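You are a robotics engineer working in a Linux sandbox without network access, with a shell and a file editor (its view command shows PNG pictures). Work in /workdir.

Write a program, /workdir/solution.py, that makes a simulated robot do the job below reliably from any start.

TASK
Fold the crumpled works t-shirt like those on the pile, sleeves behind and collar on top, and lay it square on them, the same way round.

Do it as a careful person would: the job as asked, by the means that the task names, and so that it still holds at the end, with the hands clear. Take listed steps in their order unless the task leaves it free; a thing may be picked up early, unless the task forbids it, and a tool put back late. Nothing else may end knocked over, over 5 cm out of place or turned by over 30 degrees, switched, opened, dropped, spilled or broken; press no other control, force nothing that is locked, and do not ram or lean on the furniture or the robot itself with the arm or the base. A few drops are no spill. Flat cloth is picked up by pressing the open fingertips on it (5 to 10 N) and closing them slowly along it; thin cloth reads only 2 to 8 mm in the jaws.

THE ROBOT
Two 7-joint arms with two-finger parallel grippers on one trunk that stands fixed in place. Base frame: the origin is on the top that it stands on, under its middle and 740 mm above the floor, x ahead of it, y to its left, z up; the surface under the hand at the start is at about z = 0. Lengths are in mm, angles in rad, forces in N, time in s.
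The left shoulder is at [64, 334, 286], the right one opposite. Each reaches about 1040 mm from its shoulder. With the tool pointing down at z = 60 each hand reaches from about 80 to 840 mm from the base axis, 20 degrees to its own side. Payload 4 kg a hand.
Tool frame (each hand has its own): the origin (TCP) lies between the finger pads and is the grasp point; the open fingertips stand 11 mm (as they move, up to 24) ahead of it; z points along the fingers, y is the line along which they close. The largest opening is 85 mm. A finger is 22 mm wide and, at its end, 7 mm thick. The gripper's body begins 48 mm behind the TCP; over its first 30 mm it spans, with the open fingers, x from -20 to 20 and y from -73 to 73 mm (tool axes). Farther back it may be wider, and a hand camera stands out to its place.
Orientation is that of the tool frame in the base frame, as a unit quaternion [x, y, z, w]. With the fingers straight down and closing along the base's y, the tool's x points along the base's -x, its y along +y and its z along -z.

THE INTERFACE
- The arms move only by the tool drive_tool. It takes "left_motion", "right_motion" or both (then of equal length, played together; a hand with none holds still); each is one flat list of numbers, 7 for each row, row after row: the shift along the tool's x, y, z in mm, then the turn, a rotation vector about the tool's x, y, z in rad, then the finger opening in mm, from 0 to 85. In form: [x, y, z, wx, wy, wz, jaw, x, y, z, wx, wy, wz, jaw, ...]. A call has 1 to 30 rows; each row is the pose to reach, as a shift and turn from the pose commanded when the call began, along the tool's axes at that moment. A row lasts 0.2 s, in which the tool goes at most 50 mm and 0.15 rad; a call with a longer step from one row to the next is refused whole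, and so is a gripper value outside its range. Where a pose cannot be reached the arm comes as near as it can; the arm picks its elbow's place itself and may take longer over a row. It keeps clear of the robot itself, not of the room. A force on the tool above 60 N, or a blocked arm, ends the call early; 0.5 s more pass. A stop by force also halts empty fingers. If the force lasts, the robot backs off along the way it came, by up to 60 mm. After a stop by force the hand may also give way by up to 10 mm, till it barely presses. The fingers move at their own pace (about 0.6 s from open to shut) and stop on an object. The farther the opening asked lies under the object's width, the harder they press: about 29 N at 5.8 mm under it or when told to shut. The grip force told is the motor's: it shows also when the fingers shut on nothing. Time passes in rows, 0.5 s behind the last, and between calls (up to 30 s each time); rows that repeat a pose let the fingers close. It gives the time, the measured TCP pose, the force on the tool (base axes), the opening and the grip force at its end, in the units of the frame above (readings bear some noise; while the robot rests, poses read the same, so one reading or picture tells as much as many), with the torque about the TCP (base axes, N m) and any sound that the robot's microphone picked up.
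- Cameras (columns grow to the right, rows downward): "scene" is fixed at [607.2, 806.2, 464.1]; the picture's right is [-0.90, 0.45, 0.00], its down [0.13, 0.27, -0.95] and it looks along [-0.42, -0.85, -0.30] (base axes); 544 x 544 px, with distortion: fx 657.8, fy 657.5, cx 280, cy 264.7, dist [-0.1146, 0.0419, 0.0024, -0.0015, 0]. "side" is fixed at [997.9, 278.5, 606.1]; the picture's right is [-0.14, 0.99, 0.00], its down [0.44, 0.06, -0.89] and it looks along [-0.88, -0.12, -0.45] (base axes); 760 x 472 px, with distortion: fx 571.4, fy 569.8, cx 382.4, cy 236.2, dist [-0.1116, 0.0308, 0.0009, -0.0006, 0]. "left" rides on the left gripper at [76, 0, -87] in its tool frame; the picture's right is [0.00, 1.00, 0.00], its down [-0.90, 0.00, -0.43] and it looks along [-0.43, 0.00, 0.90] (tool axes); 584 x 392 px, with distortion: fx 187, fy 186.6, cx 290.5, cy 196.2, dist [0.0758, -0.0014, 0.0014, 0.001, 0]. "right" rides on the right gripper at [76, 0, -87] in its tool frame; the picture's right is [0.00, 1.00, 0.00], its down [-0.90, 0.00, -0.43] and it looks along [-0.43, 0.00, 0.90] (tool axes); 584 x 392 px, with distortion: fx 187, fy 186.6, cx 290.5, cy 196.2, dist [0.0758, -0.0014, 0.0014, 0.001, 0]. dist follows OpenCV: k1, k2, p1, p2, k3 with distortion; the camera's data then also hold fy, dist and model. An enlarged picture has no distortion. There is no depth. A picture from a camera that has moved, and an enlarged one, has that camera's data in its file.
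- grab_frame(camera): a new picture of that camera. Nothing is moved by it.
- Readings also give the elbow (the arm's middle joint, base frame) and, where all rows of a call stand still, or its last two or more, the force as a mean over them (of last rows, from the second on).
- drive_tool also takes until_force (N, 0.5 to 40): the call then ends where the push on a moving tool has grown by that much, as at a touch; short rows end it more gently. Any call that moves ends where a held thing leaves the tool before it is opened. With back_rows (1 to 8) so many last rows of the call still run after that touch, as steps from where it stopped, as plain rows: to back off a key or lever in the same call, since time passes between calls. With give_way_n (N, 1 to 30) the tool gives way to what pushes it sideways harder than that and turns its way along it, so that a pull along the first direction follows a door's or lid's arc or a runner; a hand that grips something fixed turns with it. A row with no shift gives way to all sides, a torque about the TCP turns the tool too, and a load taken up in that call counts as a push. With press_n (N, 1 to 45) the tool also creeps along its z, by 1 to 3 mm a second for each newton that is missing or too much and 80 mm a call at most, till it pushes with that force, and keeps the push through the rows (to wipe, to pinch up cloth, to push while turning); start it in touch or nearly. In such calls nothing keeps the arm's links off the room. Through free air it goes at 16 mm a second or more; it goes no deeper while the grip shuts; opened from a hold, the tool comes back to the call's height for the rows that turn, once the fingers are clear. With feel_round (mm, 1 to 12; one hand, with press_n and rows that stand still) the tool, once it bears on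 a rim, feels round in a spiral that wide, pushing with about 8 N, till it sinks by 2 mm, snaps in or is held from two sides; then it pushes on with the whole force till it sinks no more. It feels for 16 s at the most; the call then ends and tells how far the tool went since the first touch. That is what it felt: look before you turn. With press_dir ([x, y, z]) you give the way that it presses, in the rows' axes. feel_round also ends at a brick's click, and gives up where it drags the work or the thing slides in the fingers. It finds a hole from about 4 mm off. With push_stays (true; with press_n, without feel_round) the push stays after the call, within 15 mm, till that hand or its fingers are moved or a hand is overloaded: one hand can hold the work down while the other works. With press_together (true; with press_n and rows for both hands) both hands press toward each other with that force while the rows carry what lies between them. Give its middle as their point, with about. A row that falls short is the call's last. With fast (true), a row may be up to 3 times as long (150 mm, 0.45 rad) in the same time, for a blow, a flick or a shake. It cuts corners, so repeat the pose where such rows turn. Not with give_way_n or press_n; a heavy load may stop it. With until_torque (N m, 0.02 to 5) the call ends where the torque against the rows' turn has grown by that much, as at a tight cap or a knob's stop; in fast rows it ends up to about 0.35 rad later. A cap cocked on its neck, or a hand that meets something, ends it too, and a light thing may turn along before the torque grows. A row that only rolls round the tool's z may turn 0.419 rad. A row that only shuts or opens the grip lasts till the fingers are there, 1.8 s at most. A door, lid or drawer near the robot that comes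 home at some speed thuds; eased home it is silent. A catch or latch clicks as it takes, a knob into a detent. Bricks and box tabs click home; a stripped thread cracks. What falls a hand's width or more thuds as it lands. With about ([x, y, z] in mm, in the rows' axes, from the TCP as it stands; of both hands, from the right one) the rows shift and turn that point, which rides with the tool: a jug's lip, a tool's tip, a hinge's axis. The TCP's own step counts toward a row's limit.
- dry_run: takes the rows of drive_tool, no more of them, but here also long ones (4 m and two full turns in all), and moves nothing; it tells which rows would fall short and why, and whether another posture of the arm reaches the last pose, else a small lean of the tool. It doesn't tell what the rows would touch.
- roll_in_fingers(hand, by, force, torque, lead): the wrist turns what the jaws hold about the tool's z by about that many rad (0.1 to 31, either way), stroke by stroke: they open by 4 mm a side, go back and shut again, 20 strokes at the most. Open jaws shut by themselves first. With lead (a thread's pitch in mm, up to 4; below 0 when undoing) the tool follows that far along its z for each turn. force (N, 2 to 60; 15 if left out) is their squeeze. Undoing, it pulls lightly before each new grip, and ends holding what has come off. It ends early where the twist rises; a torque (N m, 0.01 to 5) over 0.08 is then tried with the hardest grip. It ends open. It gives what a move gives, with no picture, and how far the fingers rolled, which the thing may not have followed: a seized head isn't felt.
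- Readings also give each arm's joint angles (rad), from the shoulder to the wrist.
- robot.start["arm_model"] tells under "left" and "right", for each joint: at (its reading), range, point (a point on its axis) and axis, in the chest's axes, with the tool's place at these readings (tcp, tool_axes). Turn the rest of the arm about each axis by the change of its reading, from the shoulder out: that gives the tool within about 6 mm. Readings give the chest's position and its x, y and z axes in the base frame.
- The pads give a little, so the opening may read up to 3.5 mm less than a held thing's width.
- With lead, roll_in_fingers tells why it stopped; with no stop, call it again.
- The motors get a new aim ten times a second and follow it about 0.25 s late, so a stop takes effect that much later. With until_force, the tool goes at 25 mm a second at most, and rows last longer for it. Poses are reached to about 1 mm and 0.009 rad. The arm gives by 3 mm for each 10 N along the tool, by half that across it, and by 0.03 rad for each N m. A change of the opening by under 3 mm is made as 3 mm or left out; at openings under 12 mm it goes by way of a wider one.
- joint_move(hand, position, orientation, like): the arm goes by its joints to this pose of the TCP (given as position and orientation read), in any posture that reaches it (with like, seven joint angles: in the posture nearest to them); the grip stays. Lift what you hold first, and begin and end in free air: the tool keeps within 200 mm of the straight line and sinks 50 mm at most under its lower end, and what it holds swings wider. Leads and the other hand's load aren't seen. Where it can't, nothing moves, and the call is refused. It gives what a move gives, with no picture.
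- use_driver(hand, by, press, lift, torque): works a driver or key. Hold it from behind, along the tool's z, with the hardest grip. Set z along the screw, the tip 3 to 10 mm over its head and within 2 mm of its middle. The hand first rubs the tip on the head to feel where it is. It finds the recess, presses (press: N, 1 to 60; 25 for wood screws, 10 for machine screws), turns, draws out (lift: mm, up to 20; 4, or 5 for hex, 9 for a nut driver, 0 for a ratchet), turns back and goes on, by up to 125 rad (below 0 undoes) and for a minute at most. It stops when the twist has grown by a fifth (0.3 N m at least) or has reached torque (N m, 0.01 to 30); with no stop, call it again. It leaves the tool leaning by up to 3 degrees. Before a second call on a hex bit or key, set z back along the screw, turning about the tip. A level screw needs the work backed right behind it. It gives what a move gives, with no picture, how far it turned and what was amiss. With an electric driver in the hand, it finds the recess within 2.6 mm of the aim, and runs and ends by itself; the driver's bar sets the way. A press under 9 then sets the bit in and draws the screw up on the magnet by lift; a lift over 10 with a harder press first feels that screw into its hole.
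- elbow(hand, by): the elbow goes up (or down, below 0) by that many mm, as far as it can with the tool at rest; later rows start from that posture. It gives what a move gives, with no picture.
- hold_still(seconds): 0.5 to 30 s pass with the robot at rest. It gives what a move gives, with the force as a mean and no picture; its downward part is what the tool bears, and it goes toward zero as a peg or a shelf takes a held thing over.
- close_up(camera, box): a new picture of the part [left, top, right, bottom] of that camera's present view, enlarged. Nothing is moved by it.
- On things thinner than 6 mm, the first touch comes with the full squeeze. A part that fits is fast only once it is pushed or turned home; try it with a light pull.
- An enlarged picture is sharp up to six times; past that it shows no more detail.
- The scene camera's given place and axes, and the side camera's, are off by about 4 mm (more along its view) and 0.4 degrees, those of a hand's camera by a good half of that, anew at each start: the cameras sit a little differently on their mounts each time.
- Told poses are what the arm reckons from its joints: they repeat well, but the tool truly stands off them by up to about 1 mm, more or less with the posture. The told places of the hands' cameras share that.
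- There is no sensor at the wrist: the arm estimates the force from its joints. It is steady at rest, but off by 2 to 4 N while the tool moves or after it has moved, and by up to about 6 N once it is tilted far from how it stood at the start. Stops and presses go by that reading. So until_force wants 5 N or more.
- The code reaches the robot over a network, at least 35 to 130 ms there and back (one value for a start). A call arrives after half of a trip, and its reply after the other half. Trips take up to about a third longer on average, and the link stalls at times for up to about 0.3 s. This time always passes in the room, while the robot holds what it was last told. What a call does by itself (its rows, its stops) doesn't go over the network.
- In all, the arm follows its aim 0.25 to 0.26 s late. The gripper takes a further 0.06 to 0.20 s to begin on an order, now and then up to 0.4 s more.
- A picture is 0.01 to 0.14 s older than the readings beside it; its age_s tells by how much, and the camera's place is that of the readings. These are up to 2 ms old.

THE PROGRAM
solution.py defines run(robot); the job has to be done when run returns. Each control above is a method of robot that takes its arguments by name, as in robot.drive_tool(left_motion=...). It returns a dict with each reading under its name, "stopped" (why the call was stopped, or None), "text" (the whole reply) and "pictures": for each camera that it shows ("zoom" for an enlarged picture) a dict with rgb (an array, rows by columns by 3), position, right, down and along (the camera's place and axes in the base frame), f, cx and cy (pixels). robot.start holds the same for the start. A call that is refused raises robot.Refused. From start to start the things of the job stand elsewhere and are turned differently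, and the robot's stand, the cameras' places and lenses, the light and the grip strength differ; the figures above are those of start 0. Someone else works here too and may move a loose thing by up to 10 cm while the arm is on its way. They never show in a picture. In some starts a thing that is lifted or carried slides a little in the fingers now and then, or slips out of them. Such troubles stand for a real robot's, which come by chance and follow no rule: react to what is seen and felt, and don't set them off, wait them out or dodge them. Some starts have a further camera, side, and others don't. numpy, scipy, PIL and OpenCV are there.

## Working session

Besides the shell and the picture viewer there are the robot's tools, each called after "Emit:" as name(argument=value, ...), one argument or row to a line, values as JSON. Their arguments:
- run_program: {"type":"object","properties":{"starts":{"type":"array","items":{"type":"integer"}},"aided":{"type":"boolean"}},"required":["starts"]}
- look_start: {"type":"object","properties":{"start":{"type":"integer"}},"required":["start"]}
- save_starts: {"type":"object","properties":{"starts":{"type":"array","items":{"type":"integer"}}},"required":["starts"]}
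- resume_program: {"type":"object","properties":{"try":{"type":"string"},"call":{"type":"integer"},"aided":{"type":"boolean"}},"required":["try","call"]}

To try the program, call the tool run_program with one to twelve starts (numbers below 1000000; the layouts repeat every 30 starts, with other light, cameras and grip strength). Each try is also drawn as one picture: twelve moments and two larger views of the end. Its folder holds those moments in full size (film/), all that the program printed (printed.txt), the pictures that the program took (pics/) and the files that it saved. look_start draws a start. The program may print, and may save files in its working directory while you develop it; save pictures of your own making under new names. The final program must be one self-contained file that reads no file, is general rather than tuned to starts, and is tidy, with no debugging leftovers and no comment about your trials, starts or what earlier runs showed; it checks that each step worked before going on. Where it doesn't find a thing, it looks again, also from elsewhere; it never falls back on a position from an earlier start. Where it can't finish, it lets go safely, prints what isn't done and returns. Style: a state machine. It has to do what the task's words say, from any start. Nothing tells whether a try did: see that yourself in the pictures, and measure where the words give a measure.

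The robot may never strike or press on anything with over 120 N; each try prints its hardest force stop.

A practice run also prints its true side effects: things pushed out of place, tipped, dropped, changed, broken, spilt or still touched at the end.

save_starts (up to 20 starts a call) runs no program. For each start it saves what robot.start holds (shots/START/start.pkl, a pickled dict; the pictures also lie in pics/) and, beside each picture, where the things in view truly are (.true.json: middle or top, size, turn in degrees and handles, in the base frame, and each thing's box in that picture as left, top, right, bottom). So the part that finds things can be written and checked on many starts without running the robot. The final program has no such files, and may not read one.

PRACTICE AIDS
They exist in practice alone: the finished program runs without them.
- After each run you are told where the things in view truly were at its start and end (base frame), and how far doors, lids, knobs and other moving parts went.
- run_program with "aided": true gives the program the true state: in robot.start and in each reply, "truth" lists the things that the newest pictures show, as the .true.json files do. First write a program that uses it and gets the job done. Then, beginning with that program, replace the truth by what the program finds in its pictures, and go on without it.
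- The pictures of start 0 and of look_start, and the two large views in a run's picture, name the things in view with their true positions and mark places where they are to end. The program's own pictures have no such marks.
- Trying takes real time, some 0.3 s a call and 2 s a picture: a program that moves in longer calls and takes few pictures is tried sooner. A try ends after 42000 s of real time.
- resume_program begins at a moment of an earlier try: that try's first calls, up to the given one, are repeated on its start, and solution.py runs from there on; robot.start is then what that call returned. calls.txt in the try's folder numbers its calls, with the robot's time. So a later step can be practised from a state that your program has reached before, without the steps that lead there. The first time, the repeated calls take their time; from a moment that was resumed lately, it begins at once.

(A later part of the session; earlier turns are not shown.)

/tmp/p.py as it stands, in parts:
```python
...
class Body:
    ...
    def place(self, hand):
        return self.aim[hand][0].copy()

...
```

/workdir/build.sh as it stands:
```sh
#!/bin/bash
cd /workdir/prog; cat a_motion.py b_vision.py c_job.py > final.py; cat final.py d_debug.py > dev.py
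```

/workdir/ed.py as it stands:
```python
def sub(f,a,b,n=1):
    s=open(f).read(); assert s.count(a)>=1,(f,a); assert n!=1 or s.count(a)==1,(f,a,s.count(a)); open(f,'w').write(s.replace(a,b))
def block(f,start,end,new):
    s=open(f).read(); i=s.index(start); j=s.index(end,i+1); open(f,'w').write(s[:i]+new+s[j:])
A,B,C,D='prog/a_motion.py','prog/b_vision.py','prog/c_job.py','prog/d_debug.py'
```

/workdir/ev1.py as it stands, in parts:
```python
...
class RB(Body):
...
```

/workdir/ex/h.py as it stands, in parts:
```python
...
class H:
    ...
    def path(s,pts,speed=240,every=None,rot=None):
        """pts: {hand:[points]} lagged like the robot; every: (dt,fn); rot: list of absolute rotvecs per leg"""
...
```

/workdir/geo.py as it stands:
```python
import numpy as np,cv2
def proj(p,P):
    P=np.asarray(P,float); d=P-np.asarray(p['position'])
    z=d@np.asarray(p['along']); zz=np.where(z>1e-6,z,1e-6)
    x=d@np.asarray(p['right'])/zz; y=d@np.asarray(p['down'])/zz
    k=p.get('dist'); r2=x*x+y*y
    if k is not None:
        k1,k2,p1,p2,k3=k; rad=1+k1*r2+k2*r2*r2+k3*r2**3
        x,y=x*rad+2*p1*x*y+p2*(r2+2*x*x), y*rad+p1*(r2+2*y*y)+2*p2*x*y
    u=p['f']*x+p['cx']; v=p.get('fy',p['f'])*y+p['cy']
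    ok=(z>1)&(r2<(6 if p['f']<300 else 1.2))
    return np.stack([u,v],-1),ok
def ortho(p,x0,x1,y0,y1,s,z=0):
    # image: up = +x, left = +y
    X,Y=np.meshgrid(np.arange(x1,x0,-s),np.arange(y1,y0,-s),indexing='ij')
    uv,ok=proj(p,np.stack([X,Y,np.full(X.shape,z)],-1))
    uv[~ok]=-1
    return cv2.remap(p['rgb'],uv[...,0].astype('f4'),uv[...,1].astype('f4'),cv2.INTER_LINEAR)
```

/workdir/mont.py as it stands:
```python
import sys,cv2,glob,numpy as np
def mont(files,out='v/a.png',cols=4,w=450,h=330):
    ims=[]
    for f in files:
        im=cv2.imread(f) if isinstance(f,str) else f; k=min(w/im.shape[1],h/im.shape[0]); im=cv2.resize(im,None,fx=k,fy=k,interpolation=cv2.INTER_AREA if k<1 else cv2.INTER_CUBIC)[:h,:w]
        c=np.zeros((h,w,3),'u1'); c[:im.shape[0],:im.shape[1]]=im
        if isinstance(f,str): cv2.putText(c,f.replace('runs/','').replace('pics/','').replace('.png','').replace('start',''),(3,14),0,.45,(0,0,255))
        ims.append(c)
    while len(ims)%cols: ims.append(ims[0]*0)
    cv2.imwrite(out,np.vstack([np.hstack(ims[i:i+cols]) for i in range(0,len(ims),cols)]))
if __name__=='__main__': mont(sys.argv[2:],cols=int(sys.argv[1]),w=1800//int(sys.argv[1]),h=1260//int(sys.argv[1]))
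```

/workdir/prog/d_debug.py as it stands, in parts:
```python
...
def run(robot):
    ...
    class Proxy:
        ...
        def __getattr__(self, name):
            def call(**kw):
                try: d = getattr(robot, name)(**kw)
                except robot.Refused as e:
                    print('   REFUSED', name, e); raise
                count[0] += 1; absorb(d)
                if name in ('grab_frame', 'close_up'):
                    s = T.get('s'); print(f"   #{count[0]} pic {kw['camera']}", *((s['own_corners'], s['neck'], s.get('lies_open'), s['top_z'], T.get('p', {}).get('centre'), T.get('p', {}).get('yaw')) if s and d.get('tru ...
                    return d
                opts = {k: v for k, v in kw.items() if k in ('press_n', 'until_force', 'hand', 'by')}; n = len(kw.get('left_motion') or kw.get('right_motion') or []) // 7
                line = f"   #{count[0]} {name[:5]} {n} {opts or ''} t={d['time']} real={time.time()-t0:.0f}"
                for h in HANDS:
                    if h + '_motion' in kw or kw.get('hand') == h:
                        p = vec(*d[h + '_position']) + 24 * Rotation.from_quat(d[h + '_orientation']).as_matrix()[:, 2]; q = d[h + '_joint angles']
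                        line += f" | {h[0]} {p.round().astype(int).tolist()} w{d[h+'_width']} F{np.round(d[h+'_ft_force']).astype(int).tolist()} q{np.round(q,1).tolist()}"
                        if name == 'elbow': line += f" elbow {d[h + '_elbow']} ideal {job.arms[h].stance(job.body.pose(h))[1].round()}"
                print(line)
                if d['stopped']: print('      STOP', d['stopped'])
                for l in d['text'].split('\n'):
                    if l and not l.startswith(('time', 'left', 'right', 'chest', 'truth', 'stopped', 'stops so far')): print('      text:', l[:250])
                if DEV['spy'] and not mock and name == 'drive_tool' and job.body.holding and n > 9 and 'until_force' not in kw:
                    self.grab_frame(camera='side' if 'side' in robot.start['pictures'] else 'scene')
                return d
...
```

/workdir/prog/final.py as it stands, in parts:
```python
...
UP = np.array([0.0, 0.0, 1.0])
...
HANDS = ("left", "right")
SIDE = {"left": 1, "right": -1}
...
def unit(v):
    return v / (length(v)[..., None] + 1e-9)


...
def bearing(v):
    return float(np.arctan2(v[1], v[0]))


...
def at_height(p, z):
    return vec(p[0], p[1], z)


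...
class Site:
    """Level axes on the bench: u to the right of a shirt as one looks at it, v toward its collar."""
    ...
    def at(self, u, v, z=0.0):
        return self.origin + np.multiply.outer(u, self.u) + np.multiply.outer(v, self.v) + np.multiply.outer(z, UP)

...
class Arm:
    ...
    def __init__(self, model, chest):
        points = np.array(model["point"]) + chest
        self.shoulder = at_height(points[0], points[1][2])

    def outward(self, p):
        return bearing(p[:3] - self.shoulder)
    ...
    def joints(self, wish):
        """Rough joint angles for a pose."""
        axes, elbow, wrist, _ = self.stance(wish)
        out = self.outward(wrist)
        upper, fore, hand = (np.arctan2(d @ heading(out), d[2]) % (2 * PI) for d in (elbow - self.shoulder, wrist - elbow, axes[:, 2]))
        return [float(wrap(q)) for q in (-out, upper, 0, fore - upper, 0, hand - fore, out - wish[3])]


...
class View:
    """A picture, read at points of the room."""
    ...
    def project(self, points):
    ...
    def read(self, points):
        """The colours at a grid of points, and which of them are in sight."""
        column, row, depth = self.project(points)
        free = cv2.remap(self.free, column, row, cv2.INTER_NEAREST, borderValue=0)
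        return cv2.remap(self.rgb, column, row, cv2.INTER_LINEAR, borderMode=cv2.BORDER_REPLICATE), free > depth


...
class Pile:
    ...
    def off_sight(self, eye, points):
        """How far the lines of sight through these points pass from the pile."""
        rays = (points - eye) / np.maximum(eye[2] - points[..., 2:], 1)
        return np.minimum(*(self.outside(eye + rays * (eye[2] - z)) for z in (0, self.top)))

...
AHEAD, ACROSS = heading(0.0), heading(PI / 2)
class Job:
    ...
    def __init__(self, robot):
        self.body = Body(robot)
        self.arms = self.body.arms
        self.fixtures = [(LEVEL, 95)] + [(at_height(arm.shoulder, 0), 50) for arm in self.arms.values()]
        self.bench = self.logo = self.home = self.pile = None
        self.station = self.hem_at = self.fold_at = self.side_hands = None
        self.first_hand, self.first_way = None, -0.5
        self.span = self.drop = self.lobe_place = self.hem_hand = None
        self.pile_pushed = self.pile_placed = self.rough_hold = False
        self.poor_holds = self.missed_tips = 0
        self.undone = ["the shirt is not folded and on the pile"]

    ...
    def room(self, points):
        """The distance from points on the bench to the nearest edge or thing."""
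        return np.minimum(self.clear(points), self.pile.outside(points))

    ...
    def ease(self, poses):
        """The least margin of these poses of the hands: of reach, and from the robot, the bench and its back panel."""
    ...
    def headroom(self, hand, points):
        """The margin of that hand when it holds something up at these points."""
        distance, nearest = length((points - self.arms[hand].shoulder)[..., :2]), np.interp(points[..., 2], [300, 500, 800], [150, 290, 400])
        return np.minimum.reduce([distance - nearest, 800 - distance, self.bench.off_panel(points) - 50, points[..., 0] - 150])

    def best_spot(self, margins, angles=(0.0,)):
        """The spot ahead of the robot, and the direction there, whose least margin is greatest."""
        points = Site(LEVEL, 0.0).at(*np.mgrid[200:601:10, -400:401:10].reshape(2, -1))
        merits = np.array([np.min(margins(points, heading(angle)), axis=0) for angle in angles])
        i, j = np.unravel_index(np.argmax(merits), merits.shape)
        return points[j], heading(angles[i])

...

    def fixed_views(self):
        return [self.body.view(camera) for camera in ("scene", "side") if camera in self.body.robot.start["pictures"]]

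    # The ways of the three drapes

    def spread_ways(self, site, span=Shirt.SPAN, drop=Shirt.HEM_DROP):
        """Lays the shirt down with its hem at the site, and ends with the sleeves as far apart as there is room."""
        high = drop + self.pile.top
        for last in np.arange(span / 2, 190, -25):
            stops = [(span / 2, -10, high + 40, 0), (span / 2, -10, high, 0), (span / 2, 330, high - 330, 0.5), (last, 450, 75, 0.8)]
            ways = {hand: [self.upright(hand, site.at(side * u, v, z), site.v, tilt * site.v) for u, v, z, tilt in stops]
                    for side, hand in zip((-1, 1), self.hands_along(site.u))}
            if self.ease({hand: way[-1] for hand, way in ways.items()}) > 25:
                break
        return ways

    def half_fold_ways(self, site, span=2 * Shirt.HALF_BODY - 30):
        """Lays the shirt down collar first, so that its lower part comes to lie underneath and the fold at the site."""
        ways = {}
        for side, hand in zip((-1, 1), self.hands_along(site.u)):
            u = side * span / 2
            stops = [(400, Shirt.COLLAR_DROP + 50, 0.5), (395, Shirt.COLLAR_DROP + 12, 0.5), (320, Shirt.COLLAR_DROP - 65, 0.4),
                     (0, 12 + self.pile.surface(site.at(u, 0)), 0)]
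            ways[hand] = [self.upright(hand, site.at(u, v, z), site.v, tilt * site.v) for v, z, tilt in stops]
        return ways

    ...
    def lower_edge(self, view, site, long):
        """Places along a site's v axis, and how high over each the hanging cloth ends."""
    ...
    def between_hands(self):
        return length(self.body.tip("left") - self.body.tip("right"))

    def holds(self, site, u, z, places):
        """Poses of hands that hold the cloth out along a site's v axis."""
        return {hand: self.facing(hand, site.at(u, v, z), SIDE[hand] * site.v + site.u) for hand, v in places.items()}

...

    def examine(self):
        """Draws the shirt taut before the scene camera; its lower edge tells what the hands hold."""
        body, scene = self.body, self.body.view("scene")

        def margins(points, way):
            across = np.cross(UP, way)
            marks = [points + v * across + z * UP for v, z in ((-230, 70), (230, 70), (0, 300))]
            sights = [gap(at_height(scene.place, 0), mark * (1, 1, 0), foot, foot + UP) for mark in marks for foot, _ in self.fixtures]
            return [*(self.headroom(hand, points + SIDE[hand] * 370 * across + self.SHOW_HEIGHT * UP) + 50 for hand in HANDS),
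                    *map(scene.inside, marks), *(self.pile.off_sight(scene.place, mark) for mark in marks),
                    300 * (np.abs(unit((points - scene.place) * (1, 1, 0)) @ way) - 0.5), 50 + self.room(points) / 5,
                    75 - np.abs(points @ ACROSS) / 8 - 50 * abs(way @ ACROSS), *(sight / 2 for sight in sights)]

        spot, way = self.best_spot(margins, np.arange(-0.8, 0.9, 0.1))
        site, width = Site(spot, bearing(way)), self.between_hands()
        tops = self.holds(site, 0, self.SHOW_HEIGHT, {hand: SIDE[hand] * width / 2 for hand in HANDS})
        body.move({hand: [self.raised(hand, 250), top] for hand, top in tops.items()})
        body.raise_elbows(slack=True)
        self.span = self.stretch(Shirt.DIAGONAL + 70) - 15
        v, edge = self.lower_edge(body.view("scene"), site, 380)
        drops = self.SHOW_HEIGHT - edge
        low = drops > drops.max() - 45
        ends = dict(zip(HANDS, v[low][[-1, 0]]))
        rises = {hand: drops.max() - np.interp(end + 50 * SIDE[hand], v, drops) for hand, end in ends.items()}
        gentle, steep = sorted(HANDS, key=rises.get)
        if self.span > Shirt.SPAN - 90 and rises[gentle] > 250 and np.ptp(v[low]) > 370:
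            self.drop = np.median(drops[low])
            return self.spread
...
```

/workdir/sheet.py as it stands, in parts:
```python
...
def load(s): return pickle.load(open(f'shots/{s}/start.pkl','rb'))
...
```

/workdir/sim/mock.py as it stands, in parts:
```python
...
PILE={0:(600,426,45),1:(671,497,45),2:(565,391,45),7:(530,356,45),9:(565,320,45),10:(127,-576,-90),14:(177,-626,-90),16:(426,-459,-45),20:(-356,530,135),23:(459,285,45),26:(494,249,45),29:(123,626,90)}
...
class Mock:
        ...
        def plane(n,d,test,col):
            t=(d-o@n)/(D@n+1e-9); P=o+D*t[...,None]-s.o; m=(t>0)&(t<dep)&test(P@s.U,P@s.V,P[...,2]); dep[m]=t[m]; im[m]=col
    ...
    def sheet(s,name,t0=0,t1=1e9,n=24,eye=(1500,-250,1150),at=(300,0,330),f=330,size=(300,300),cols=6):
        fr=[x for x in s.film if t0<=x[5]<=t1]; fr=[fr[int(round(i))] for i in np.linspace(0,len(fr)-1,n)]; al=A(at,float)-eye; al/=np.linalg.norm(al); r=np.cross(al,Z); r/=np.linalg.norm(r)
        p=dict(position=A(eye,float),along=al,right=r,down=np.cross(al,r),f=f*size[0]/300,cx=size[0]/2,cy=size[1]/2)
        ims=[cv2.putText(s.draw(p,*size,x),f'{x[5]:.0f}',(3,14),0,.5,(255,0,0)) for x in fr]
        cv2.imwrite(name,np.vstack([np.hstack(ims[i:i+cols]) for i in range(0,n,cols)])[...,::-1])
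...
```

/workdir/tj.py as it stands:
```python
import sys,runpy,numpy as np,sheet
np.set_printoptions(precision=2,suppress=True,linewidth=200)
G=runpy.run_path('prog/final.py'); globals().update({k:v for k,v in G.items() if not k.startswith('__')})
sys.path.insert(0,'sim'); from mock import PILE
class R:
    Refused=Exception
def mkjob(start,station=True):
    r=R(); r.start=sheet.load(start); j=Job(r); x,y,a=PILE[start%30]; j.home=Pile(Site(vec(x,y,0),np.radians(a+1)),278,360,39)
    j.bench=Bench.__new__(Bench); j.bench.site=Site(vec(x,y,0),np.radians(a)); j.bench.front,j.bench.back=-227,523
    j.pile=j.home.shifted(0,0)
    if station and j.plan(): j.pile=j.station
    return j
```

View /workdir/v/a.png

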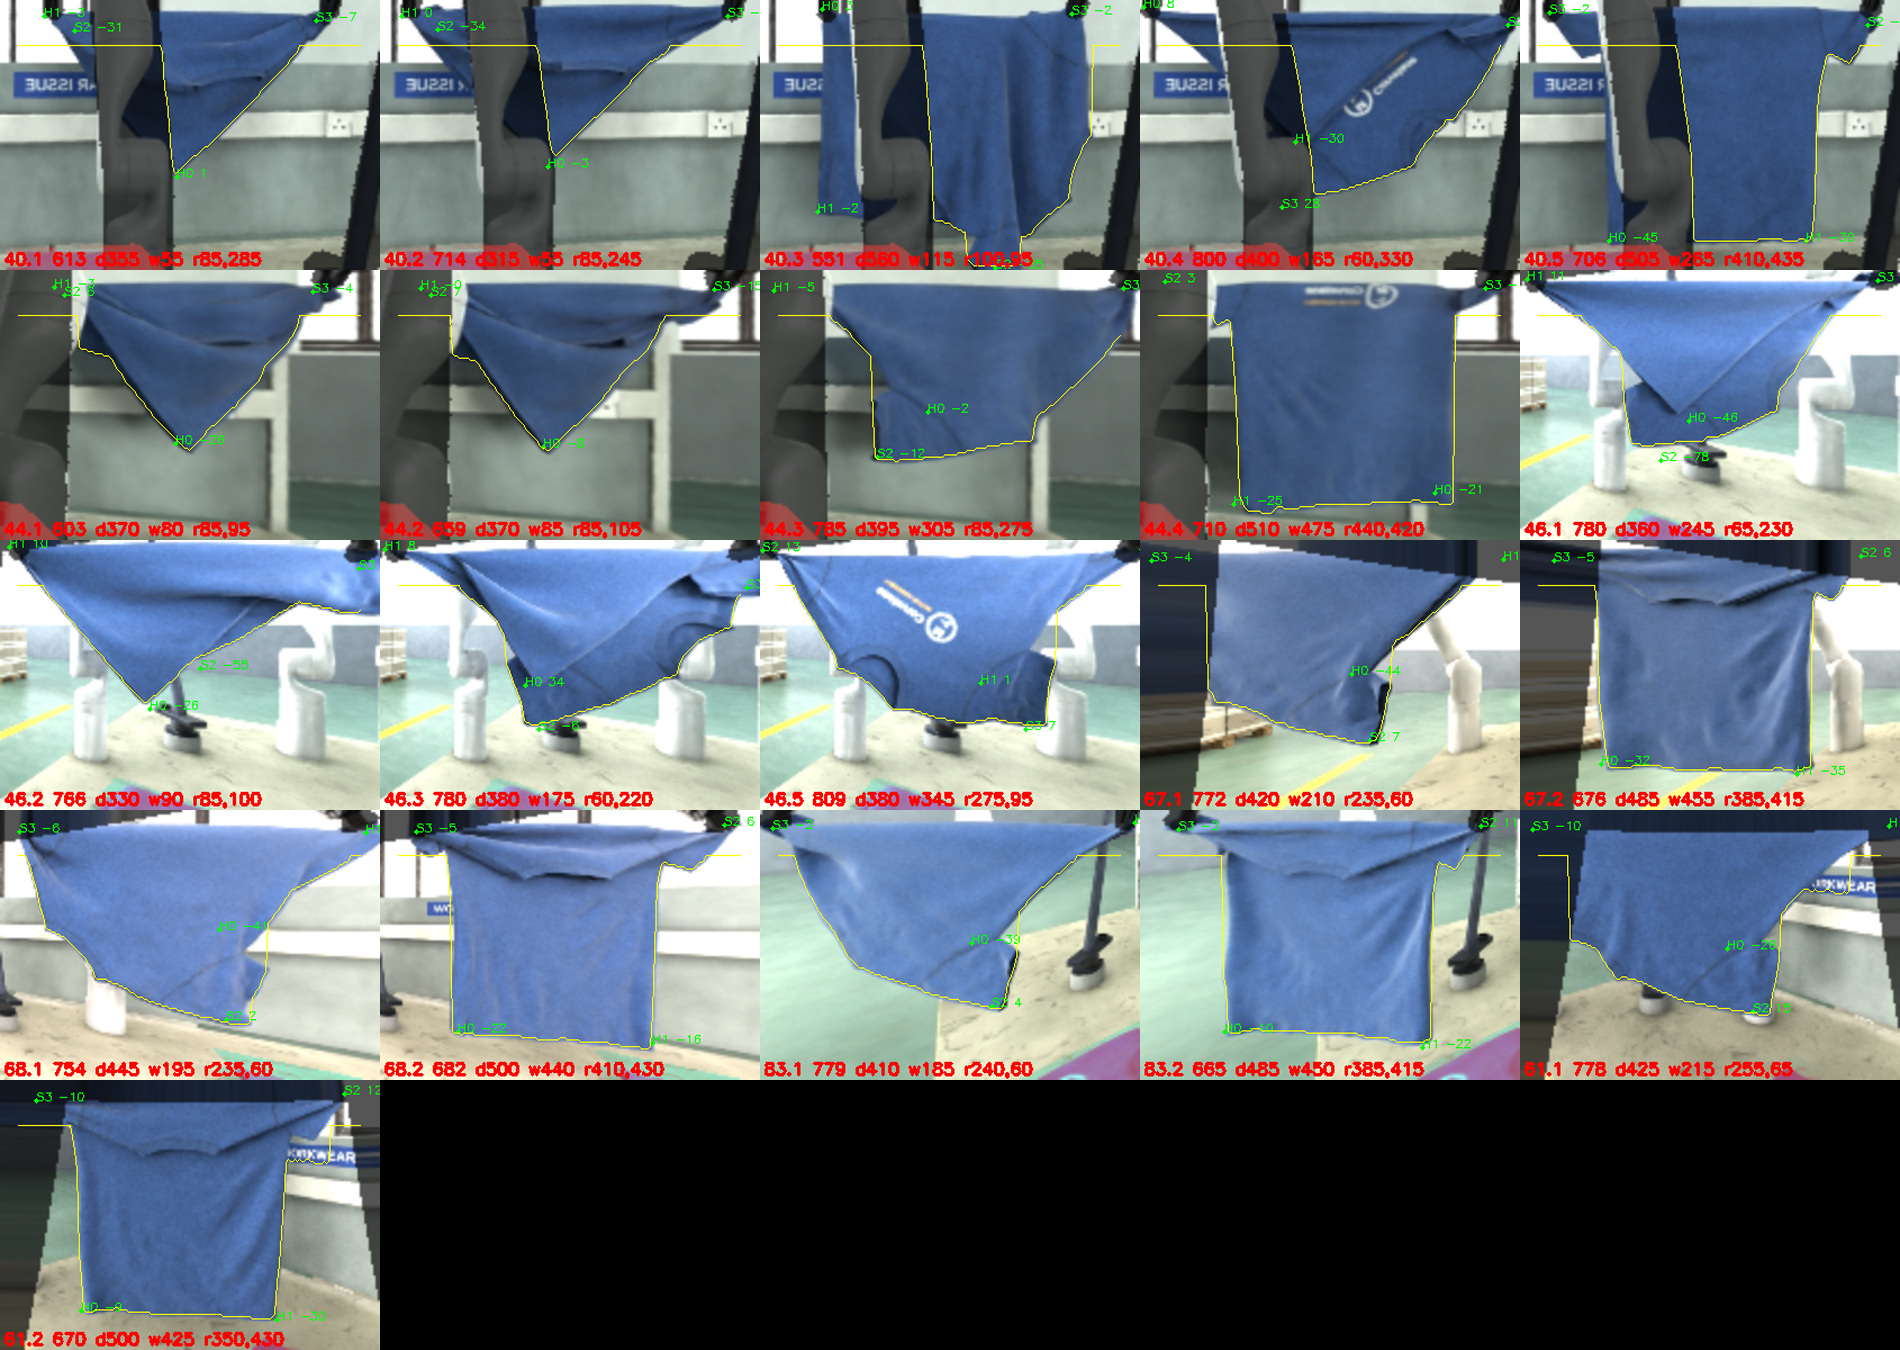

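Emit:
save_starts(
  starts=[55,58,70,74,76,85,88,100,104,106,115,118,130,134,136,166],
)

```text
shots/55: start.pkl, pics/000_scene.true.json, pics/000_right.true.json, pics/000_left.true.json, pics/000_side.true.json
shots/58: start.pkl, pics/000_scene.true.json, pics/000_right.true.json, pics/000_left.true.json, pics/000_side.true.json
shots/70: start.pkl, pics/000_scene.true.json, pics/000_right.true.json, pics/000_left.true.json, pics/000_side.true.json
shots/74: start.pkl, pics/000_scene.true.json, pics/000_right.true.json, pics/000_left.true.json, pics/000_side.true.json
shots/76: start.pkl, pics/000_scene.true.json, pics/000_right.true.json, pics/000_left.true.json, pics/000_side.true.json
shots/85: start.pkl, pics/000_scene.true.json, pics/000_right.true.json, pics/000_left.true.json, pics/000_side.true.json
shots/88: start.pkl, pics/000_scene.true.json, pics/000_right.true.json, pics/000_left.true.json, pics/000_side.true.json
shots/100: start.pkl, pics/000_scene.true.json, pics/000_right.true.json, pics/000_left.true.json, pics/000_side.true.json
shots/104: start.pkl, pics/000_scene.true.json, pics/000_right.true.json, pics/000_left.true.json, pics/000_side.true.json
shots/106: start.pkl, pics/000_scene.true.json, pics/000_right.true.json, pics/000_left.true.json, pics/000_side.true.json
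shots/115: start.pkl, pics/000_scene.true.json, pics/000_right.true.json, pics/000_left.true.json, pics/000_side.true.json
shots/118: start.pkl, pics/000_scene.true.json, pics/000_right.true.json, pics/000_left.true.json, pics/000_side.true.json
shots/130: start.pkl, pics/000_scene.true.json, pics/000_right.true.json, pics/000_left.true.json, pics/000_side.true.json
shots/134: start.pkl, pics/000_scene.true.json, pics/000_right.true.json, pics/000_left.true.json, pics/000_side.true.json
shots/136: start.pkl, pics/000_scene.true.json, pics/000_right.true.json, pics/000_left.true.json, pics/000_side.true.json
shots/166: start.pkl, pics/000_scene.true.json, pics/000_right.true.json, pics/000_left.true.json, pics/000_side.true.json
```

```bash
cd /workdir && python3 - <<'E'
from tj import *
import pickle,glob,cv2
from mont import mont
S=[s for s in sorted(int(d.split('/')[1]) for d in glob.glob('shots/*')) if s%30 in(10,14,25,28,16)]
ims=[]
for s in S:
    st=sheet.load(s); P=st['pictures']
    print(s,s%30,*[(c,np.round(P[c]['position']).astype(int).tolist(),np.round(P[c]['along'],2).tolist(),int(P[c]['f']),P[c]['rgb'].shape[:2]) for c in('scene','side') if c in P])
    im=P['scene']['rgb'][...,::-1].copy(); cv2.putText(im,str(s),(5,40),0,1.4,(0,0,255),3); ims.append(im)
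mont(ims,cols=8,w=240,h=240)
E
```

```text
10 10 ('scene', [-642, -485, 478], [0.91, 0.3, -0.28], 421, (544, 544)) ('side', [720, -660, 848], [-0.47, 0.66, -0.59], 571, (472, 760))
14 14 ('scene', [-512, -456, 515], [0.88, 0.32, -0.34], 475, (544, 544)) ('side', [877, -314, 707], [-0.84, 0.1, -0.54], 571, (472, 760))
16 16 ('scene', [954, -516, 574], [-0.86, 0.36, -0.36], 551, (544, 544)) ('side', [-709, -329, 931], [0.81, 0.14, -0.58], 571, (472, 760))
25 25 ('scene', [-865, -746, 590], [0.88, 0.38, -0.27], 593, (544, 544)) ('side', [804, -1014, 1030], [-0.39, 0.65, -0.65], 571, (472, 760))
28 28 ('scene', [640, 445, 544], [-0.68, -0.63, -0.38], 657, (544, 544)) ('side', [-266, -518, 798], [0.63, 0.44, -0.64], 571, (472, 760))
40 10 ('scene', [-902, -622, 434], [0.91, 0.38, -0.18], 637, (544, 544)) ('side', [814, -302, 874], [-0.68, 0.05, -0.73], 561, (472, 760))
44 14 ('scene', [-501, -541, 454], [0.86, 0.43, -0.28], 482, (544, 544)) ('side', [682, -636, 668], [-0.59, 0.62, -0.52], 571, (472, 760))
46 16 ('scene', [952, -719, 407], [-0.82, 0.54, -0.18], 553, (544, 544)) ('side', [-466, -96, 762], [0.79, -0.11, -0.61], 571, (472, 760))
55 25 ('scene', [-493, -568, 384], [0.86, 0.48, -0.19], 488, (544, 544)) ('side', [695, 242, 661], [-0.61, -0.57, -0.55], 571, (472, 760))
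58 28 ('scene', [103, -1101, 543], [0.21, 0.93, -0.31], 557, (544, 544)) ('side', [-406, -475, 794], [0.76, 0.27, -0.59], 567, (472, 760))
70 10 ('scene', [-792, -641, 715], [0.83, 0.4, -0.4], 622, (544, 544)) ('side', [945, -252, 1218], [-0.6, 0.03, -0.8], 571, (472, 760))
74 14 ('scene', [-512, -624, 384], [0.87, 0.46, -0.19], 441, (544, 544)) ('side', [865, -418, 830], [-0.74, 0.23, -0.63], 571, (472, 760))
76 16 ('scene', [-559, -368, 394], [0.94, 0.27, -0.21], 428, (544, 544)) ('side', [843, -533, 727], [-0.75, 0.42, -0.5], 571, (472, 760))
85 25 ('scene', [-833, -674, 494], [0.89, 0.39, -0.22], 657, (544, 544)) ('side', [716, -452, 847], [-0.57, 0.49, -0.66], 571, (472, 760))
88 28 ('scene', [-681, -806, 634], [0.77, 0.53, -0.35], 657, (544, 544)) ('side', [172, -943, 623], [0.12, 0.89, -0.44], 571, (472, 760))
100 10 ('scene', [-949, -490, 437], [0.95, 0.26, -0.18], 648, (544, 544)) ('side', [780, -300, 916], [-0.64, 0.06, -0.77], 543, (472, 760))
104 14 ('scene', [634, 376, 552], [-0.61, -0.68, -0.4], 575, (544, 544)) ('side', [705, -891, 630], [-0.44, 0.76, -0.48], 571, (472, 760))
106 16 ('scene', [-400, -683, 402], [0.77, 0.6, -0.22], 374, (544, 544)) ('side', [896, 1, 889], [-0.7, -0.28, -0.66], 571, (472, 760))
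115 25 ('scene', [-568, -544, 466], [0.91, 0.33, -0.27], 425, (544, 544)) ('side', [772, -302, 951], [-0.58, -0.02, -0.81], 549, (472, 760))
118 28 ('scene', [-475, -598, 344], [0.84, 0.52, -0.14], 487, (544, 544)) ('side', [853, -351, 687], [-0.84, 0.18, -0.52], 571, (472, 760))
130 10 ('scene', [-811, -846, 595], [0.81, 0.51, -0.29], 586, (544, 544)) ('side', [617, 333, 718], [-0.54, -0.62, -0.57], 571, (472, 760))
134 14 ('scene', [4, -1020, 384], [0.29, 0.94, -0.18], 581, (544, 544)) ('side', [-340, -369, 807], [0.73, 0.22, -0.64], 571, (472, 760))
136 16 ('scene', [1054, -382, 527], [-0.92, 0.24, -0.3], 526, (544, 544)) ('side', [-352, -63, 818], [0.68, -0.11, -0.73], 537, (472, 760))
166 16 ('scene', [-619, -250, 412], [0.97, 0.07, -0.23], 434, (544, 544)) ('side', [996, -547, 660], [-0.86, 0.28, -0.42], 571, (472, 760))
```

View /workdir/v/a.png

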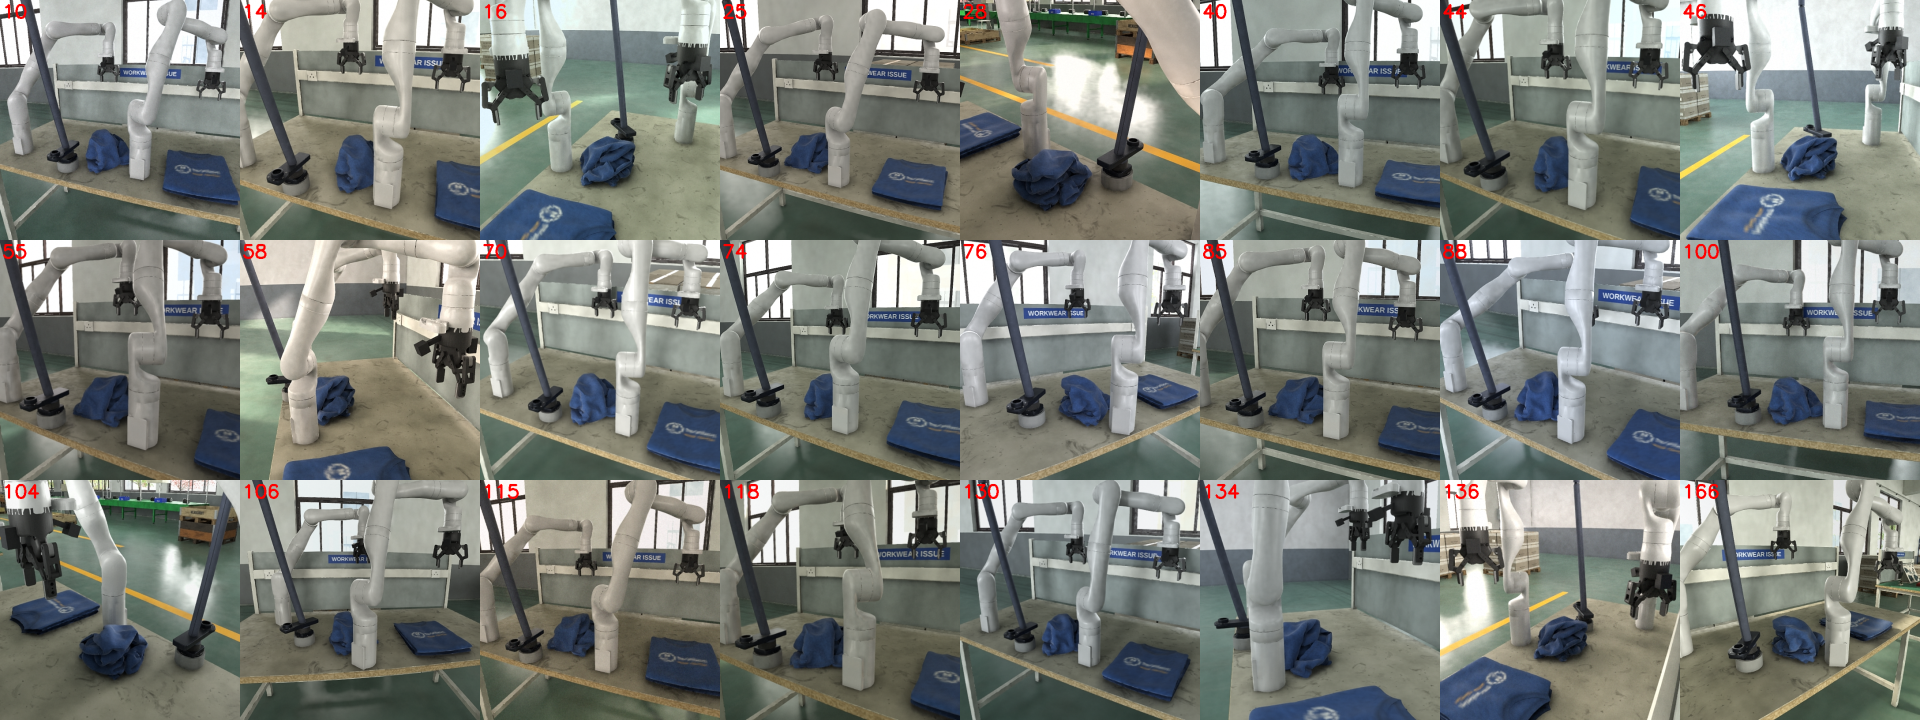

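```bash
cd /workdir && python3 - <<'E'
from ed import *
# mirrored right arm
sub(A,"""        self.shoulder = at_height(points[0], points[1][2])
""","""        self.shoulder = at_height(points[0], points[1][2])
        self.sense = np.sign(model["axis"][0][2])
""")
sub(A,"(-out, upper, 0, fore - upper, 0, hand - fore, out - wish[3])]","(self.sense * out, upper, 0, fore - upper, 0, hand - fore, self.sense * (wish[3] - out))]")
# showing place
block(C,"    def examine(self):","        tops = self.holds(site, 0, self.SHOW_HEIGHT, {hand: SIDE[hand] * width",'''    def examine(self):
        """Draws the shirt taut before a fixed camera; its lower edge tells what the hands hold."""
        body, width = self.body, self.between_hands()
        camera, site = self.show_place()
''')
sub(C,'v, edge = self.lower_edge(body.view("scene"), site, 380)','v, edge = self.lower_edge(body.view(camera), site, 380)')
sub(C,'''    def fixed_views(self):
        return [self.body.view(camera) for camera in ("scene", "side") if camera in self.body.robot.start["pictures"]]
''','''    def fixed_views(self):
        return [self.body.view(camera) for camera in self.cameras]

    def show_place(self):
        """The fixed camera that best sees a shirt held out by both hands, and the site at which to hold it."""
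        def margins(points, way):
            across, sight = np.cross(UP, way), view.place - points
            marks = [points + v * across + z * UP for v, z in ((-230, 70), (230, 70), (0, 300))]
            columns = []
            for arm in self.arms.values():
                share = ((view.place - arm.shoulder) @ way) / (sight @ way + 1e-3)
                aside = np.abs((view.place - arm.shoulder) @ across - share * (sight @ across))
                columns.append(np.where((share > 0) & (share < 1), 50 + (aside - 240 * share - 70) / 4, 100))
            return [*(3 * self.headroom(hand, points + SIDE[hand] * 370 * across + self.SHOW_HEIGHT * UP) + 50 for hand in HANDS),
                    *map(view.inside, marks), *(self.pile.off_sight(view.place, mark) for mark in marks), *columns,
                    300 * (np.abs(unit(sight + 300 * -UP) @ way) - 0.5), 50 + self.room(points) / 5,
                    75 - np.abs(points @ ACROSS) / 8 - 50 * abs(way @ ACROSS)]

        places = []
        for camera, picture in self.cameras.items():
            view = View(picture, self.body, camera)
            spot, way = self.best_spot(margins, np.arange(-0.8, 0.9, 0.1))
            places.append((min(margins(spot, way)) - 12 * (camera != "scene"), camera, Site(spot, bearing(way))))
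        return max(places, key=lambda place: place[0])[1:]
''')
sub(C,"""        self.fixtures = [""","""        self.cameras = {camera: picture for camera, picture in robot.start["pictures"].items() if camera not in HANDS}
        self.fixtures = [""")
E
./build.sh; cat > t9.py <<'E'
from ev1 import *
import sys
S=sorted(int(d.split('/')[1]) for d in glob.glob('shots/*')); cache={}
sel=(lambda s:s%30 in(10,14,25,28,16)) if sys.argv[1]=='side' else (lambda s:s%30 not in(10,14,25,28,16,20,29))
from mock import PILE
for s in filter(sel,S):
    key=PILE[s%30]
    if key not in cache: cache[key]=mkjob(s).station
    j=mkjob(s,False); j.pile=j.station=cache[key]; out=f'{s:3d} L{s%30:2d}'
    for cams in (dict(j.cameras),{'scene':j.cameras['scene']}):
        j.cameras=cams; cam,site=j.show_place(); P=j.holds(site,0,570,{h:SIDE[h]*385 for h in HANDS})
        view=View(cams[cam],RB(j,{h[0]:P[h][:3] for h in HANDS}),cam)
        z,v=np.mgrid[70:400:10,-260:261:10]; pts=site.at(0*v,v,z); _,seen=view.read(pts); ok=j.pile.off_sight(view.place,pts)>15
        out+=f' | {cam:5s} {site.origin[:2].astype(int)} {site.angle:+.1f} hidden {100-100*seen.mean():3.0f}% pile {100-100*ok.mean():3.0f}% cos {abs(unit(view.place-site.origin-300*UP)@site.u):.2f} ease {j.ease(P):4.0f} room {j.room(site.origin):4.0f}'
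        if len(cams)==1 or cam=='scene': break
    print(out)
E
python3 t9.py side
```

```text
 10 L10 | scene [370 130] -0.0 hidden  15% pile   0% cos 0.85 ease  100 room  250
 14 L14 | scene [360 160] -0.0 hidden   6% pile   0% cos 0.80 ease  100 room  269
 16 L16 | scene [380 -80] -0.0 hidden   1% pile   0% cos 0.74 ease   95 room  182
 25 L25 | scene [360 160] -0.0 hidden  12% pile   0% cos 0.79 ease  100 room  269
 28 L28 | side  [370 200] +0.1 hidden  11% pile   0% cos 0.65 ease  100 room  286 | scene [ 199 -330] +0.1 hidden   8% pile   0% cos 0.56 ease  100 room   42
 40 L10 | scene [370 140] -0.0 hidden  19% pile   0% cos 0.85 ease  100 room  250
 44 L14 | scene [360 160] -0.0 hidden   0% pile   0% cos 0.77 ease  100 room  269
 46 L16 | scene [ 390 -100] -0.1 hidden   0% pile   0% cos 0.74 ease   95 room  161
 55 L25 | scene [350 170] -0.0 hidden   1% pile   0% cos 0.75 ease  100 room  279
 58 L28 | scene [540   0] +0.4 hidden   0% pile   0% cos 0.69 ease   94 room  106
 70 L10 | scene [360 150] -0.0 hidden  11% pile   0% cos 0.79 ease  100 room  260
 74 L14 | scene [350 180] -0.0 hidden   1% pile   0% cos 0.73 ease  100 room  277
 76 L16 | scene [380 110] -0.0 hidden  19% pile   0% cos 0.89 ease   95 room  123
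 85 L25 | scene [360 150] -0.0 hidden  17% pile   0% cos 0.82 ease  100 room  259
 88 L28 | scene [340 190] -0.0 hidden   5% pile   0% cos 0.70 ease  100 room  263
100 L10 | scene [380 110] -0.0 hidden  17% pile   0% cos 0.91 ease  100 room  240
104 L14 | scene [ 270 -310] +0.2 hidden   0% pile   2% cos 0.60 ease  100 room  -29
106 L16 | scene [310 200] +0.1 hidden  12% pile   0% cos 0.70 ease   95 room  109
115 L25 | scene [360 150] -0.0 hidden   3% pile   0% cos 0.79 ease  100 room  259
118 L28 | scene [350 180] -0.0 hidden   0% pile   0% cos 0.73 ease  100 room  277
130 L10 | scene [340 190] -0.0 hidden   7% pile   0% cos 0.73 ease  100 room  263
134 L14 | scene [540   0] +0.3 hidden   0% pile   0% cos 0.70 ease   94 room  106
136 L16 | scene [390 -50] -0.0 hidden   0% pile   0% cos 0.86 ease   95 room  196
166 L16 | scene [420 120] -0.0 hidden  21% pile   0% cos 0.94 ease   95 room   88
```

```bash
cd /workdir && python3 t9.py front; python3 - <<'E'
import sys; sys.path.insert(0,'/workdir')
import sheet,glob
print('no side camera:',[s for s in sorted(int(d.split('/')[1]) for d in glob.glob('shots/*')) if 'side' not in sheet.load(s)['pictures']])
E
```

```text
  0 L 0 | side  [380  10] -0.0 hidden   0% pile   0% cos 0.84 ease  100 room   88 | scene [ 370 -270] +0.4 hidden   0% pile   0% cos 0.57 ease   78 room -103
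  1 L 1 | scene [380 180] -0.0 hidden   0% pile   0% cos 0.90 ease  100 room   91
  2 L 2 | scene [390 -90] -0.1 hidden   0% pile   0% cos 0.72 ease  100 room   11
  3 L 3 | scene [380  60] -0.0 hidden   0% pile   0% cos 0.71 ease  100 room  124
  4 L 4 | scene [340 190] -0.0 hidden   0% pile   0% cos 0.97 ease  100 room  112
  5 L 5 | scene [380  50] -0.0 hidden   1% pile   0% cos 0.77 ease  100 room  117
  6 L 6 | scene [360 140] +0.1 hidden   0% pile   0% cos 0.96 ease  100 room  134
  7 L 7 | scene [390  40] -0.0 hidden   0% pile   0% cos 0.81 ease  100 room  103
  8 L 8 | side  [ 350 -210] -0.2 hidden  24% pile   0% cos 0.63 ease  100 room  -46 | scene [ 420 -230] +0.4 hidden   5% pile   0% cos 0.60 ease   78 room -110
  9 L 9 | scene [390 -60] -0.0 hidden   0% pile   0% cos 0.73 ease   67 room   82
 11 L11 | scene [ 380 -110] -0.1 hidden   0% pile   0% cos 0.67 ease  100 room    4
 12 L12 | scene [380  20] -0.0 hidden   0% pile   0% cos 0.98 ease  100 room   95
 13 L13 | scene [380   0] -0.0 hidden   0% pile   0% cos 0.79 ease  100 room   81
 15 L15 | scene [380  30] -0.0 hidden   0% pile   0% cos 0.94 ease  100 room  103
 17 L17 | scene [380  60] -0.0 hidden   0% pile   0% cos 0.78 ease  100 room  124
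 18 L18 | scene [380  10] -0.0 hidden   0% pile   0% cos 0.98 ease  100 room   88
 19 L19 | scene [350 180] -0.0 hidden   0% pile   0% cos 0.99 ease  100 room  112
 21 L21 | side  [ 370 -110] -0.0 hidden   0% pile   0% cos 0.72 ease   99 room   11 | scene [440  20] +0.2 hidden   2% pile   0% cos 0.63 ease  100 room   53
 22 L22 | scene [360 150] -0.0 hidden   0% pile   0% cos 0.97 ease  100 room  127
 23 L23 | scene [450 -40] +0.2 hidden   0% pile   0% cos 0.70 ease  100 room    4
 24 L24 | scene [380 -10] -0.0 hidden   0% pile   0% cos 0.95 ease  100 room   74
 26 L26 | scene [450 -70] +0.2 hidden   0% pile   0% cos 0.67 ease   61 room   33
 27 L27 | scene [380  10] -0.0 hidden   1% pile   0% cos 0.99 ease  100 room   88
 30 L 0 | scene [380  60] -0.0 hidden   2% pile   0% cos 0.81 ease  100 room  124
 31 L 1 | scene [340 200] -0.0 hidden   0% pile   0% cos 0.94 ease  100 room  105
 32 L 2 | scene [340 170] +0.1 hidden   3% pile   0% cos 0.94 ease  100 room  126
 33 L 3 | scene [340 160] +0.1 hidden   1% pile   0% cos 0.97 ease  100 room  133
 34 L 4 | scene [320 220] -0.0 hidden   0% pile   0% cos 0.67 ease  100 room  104
 35 L 5 | scene [330 210] -0.0 hidden   0% pile   0% cos 0.92 ease  100 room  104
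 36 L 6 | scene [330 210] -0.0 hidden   0% pile   0% cos 0.89 ease  100 room  104
 37 L 7 | scene [380  30] -0.0 hidden   0% pile   0% cos 0.95 ease  100 room  103
 38 L 8 | scene [380  20] -0.0 hidden   0% pile   0% cos 0.96 ease  100 room   95
 39 L 9 | scene [390 -20] -0.0 hidden   0% pile   0% cos 0.91 ease   69 room  110
 41 L11 | scene [380  40] -0.0 hidden   0% pile   0% cos 0.95 ease  100 room  110
 42 L12 | scene [520  50] +0.4 hidden   0% pile   0% cos 0.66 ease  100 room   18
 43 L13 | scene [390  20] -0.0 hidden   0% pile   0% cos 0.85 ease  100 room   88
 45 L15 | scene [380  10] -0.0 hidden   0% pile   0% cos 0.95 ease  100 room   88
 47 L17 | scene [390  30] -0.0 hidden   0% pile   0% cos 0.82 ease  100 room   95
 48 L18 | scene [380  10] -0.0 hidden   0% pile   0% cos 0.96 ease  100 room   88
 49 L19 | scene [320 190] +0.1 hidden   0% pile   0% cos 0.67 ease  100 room  126
no side camera: []
```

```bash
cd /workdir && cat > t10.py <<'E'
from ev1 import *
import sys
from mock import PILE
cache={}; ims=[]
T=np.array([(-350,570),(350,570),(280,470),(225,470),(225,75),(-225,75),(-225,470),(-280,470)])
Dg=np.array([(-385,570),(385,570),(200,400),(170,290),(150,160),(0,190),(-190,250),(-280,380)])
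for s in [int(x) for x in sys.argv[1:]]:
    key=PILE[s%30]
    if key not in cache: cache[key]=mkjob(s).station
    j=mkjob(s,False); j.pile=j.station=cache[key]; cam,site=j.show_place(); flip=-1 if s%30 in(10,14,25,28,16) else 1
    for poly in (T,Dg*(flip,1)):
        P=j.holds(site,0,570,{h:SIDE[h]*abs(poly[0,0]) for h in HANDS}); view=View(j.cameras[cam],RB(j,{h[0]:P[h][:3] for h in HANDS}),cam)
        dense=np.vstack([np.linspace(a,b,20) for a,b in zip(poly,np.roll(poly,-1,0))]); c,r,_=view.project(site.at(0*dense[:,0],dense[:,0],dense[:,1]))
        cv2.fillPoly(view.rgb,[np.c_[c,r].astype('i4')],(50,80,150))
        z,v,c,seen,ok=plane(view,j.pile,site,420,600); im=np.clip(c*1.4,0,255).astype('u1')[...,::-1].copy(); im[~seen]//=3; im=cv2.resize(im,None,fx=2,fy=2)
        vv,edge=j.lower_edge(view,site,380); cv2.polylines(im,[np.c_[(vv+420)/2.5,(600-edge)/2.5].astype(int)],False,(0,255,255))
        drops=570-edge; low=drops>drops.max()-45; ends=vv[low][[-1,0]]; r=[drops.max()-np.interp(a+50*k,vv,drops) for a,k in zip(ends,(1,-1))]
        cv2.putText(im,f"{s} {cam} d{drops.max():.0f} w{np.ptp(vv[low])} r{r[0]:.0f},{r[1]:.0f}",(3,235),0,.5,(0,0,255),2); ims.append(im)
mont(ims,cols=6,w=320,h=228)
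E
python3 t10.py 10 25 28 40 70 76 85 100 106 166 8 130
```

```text
(no output)
```

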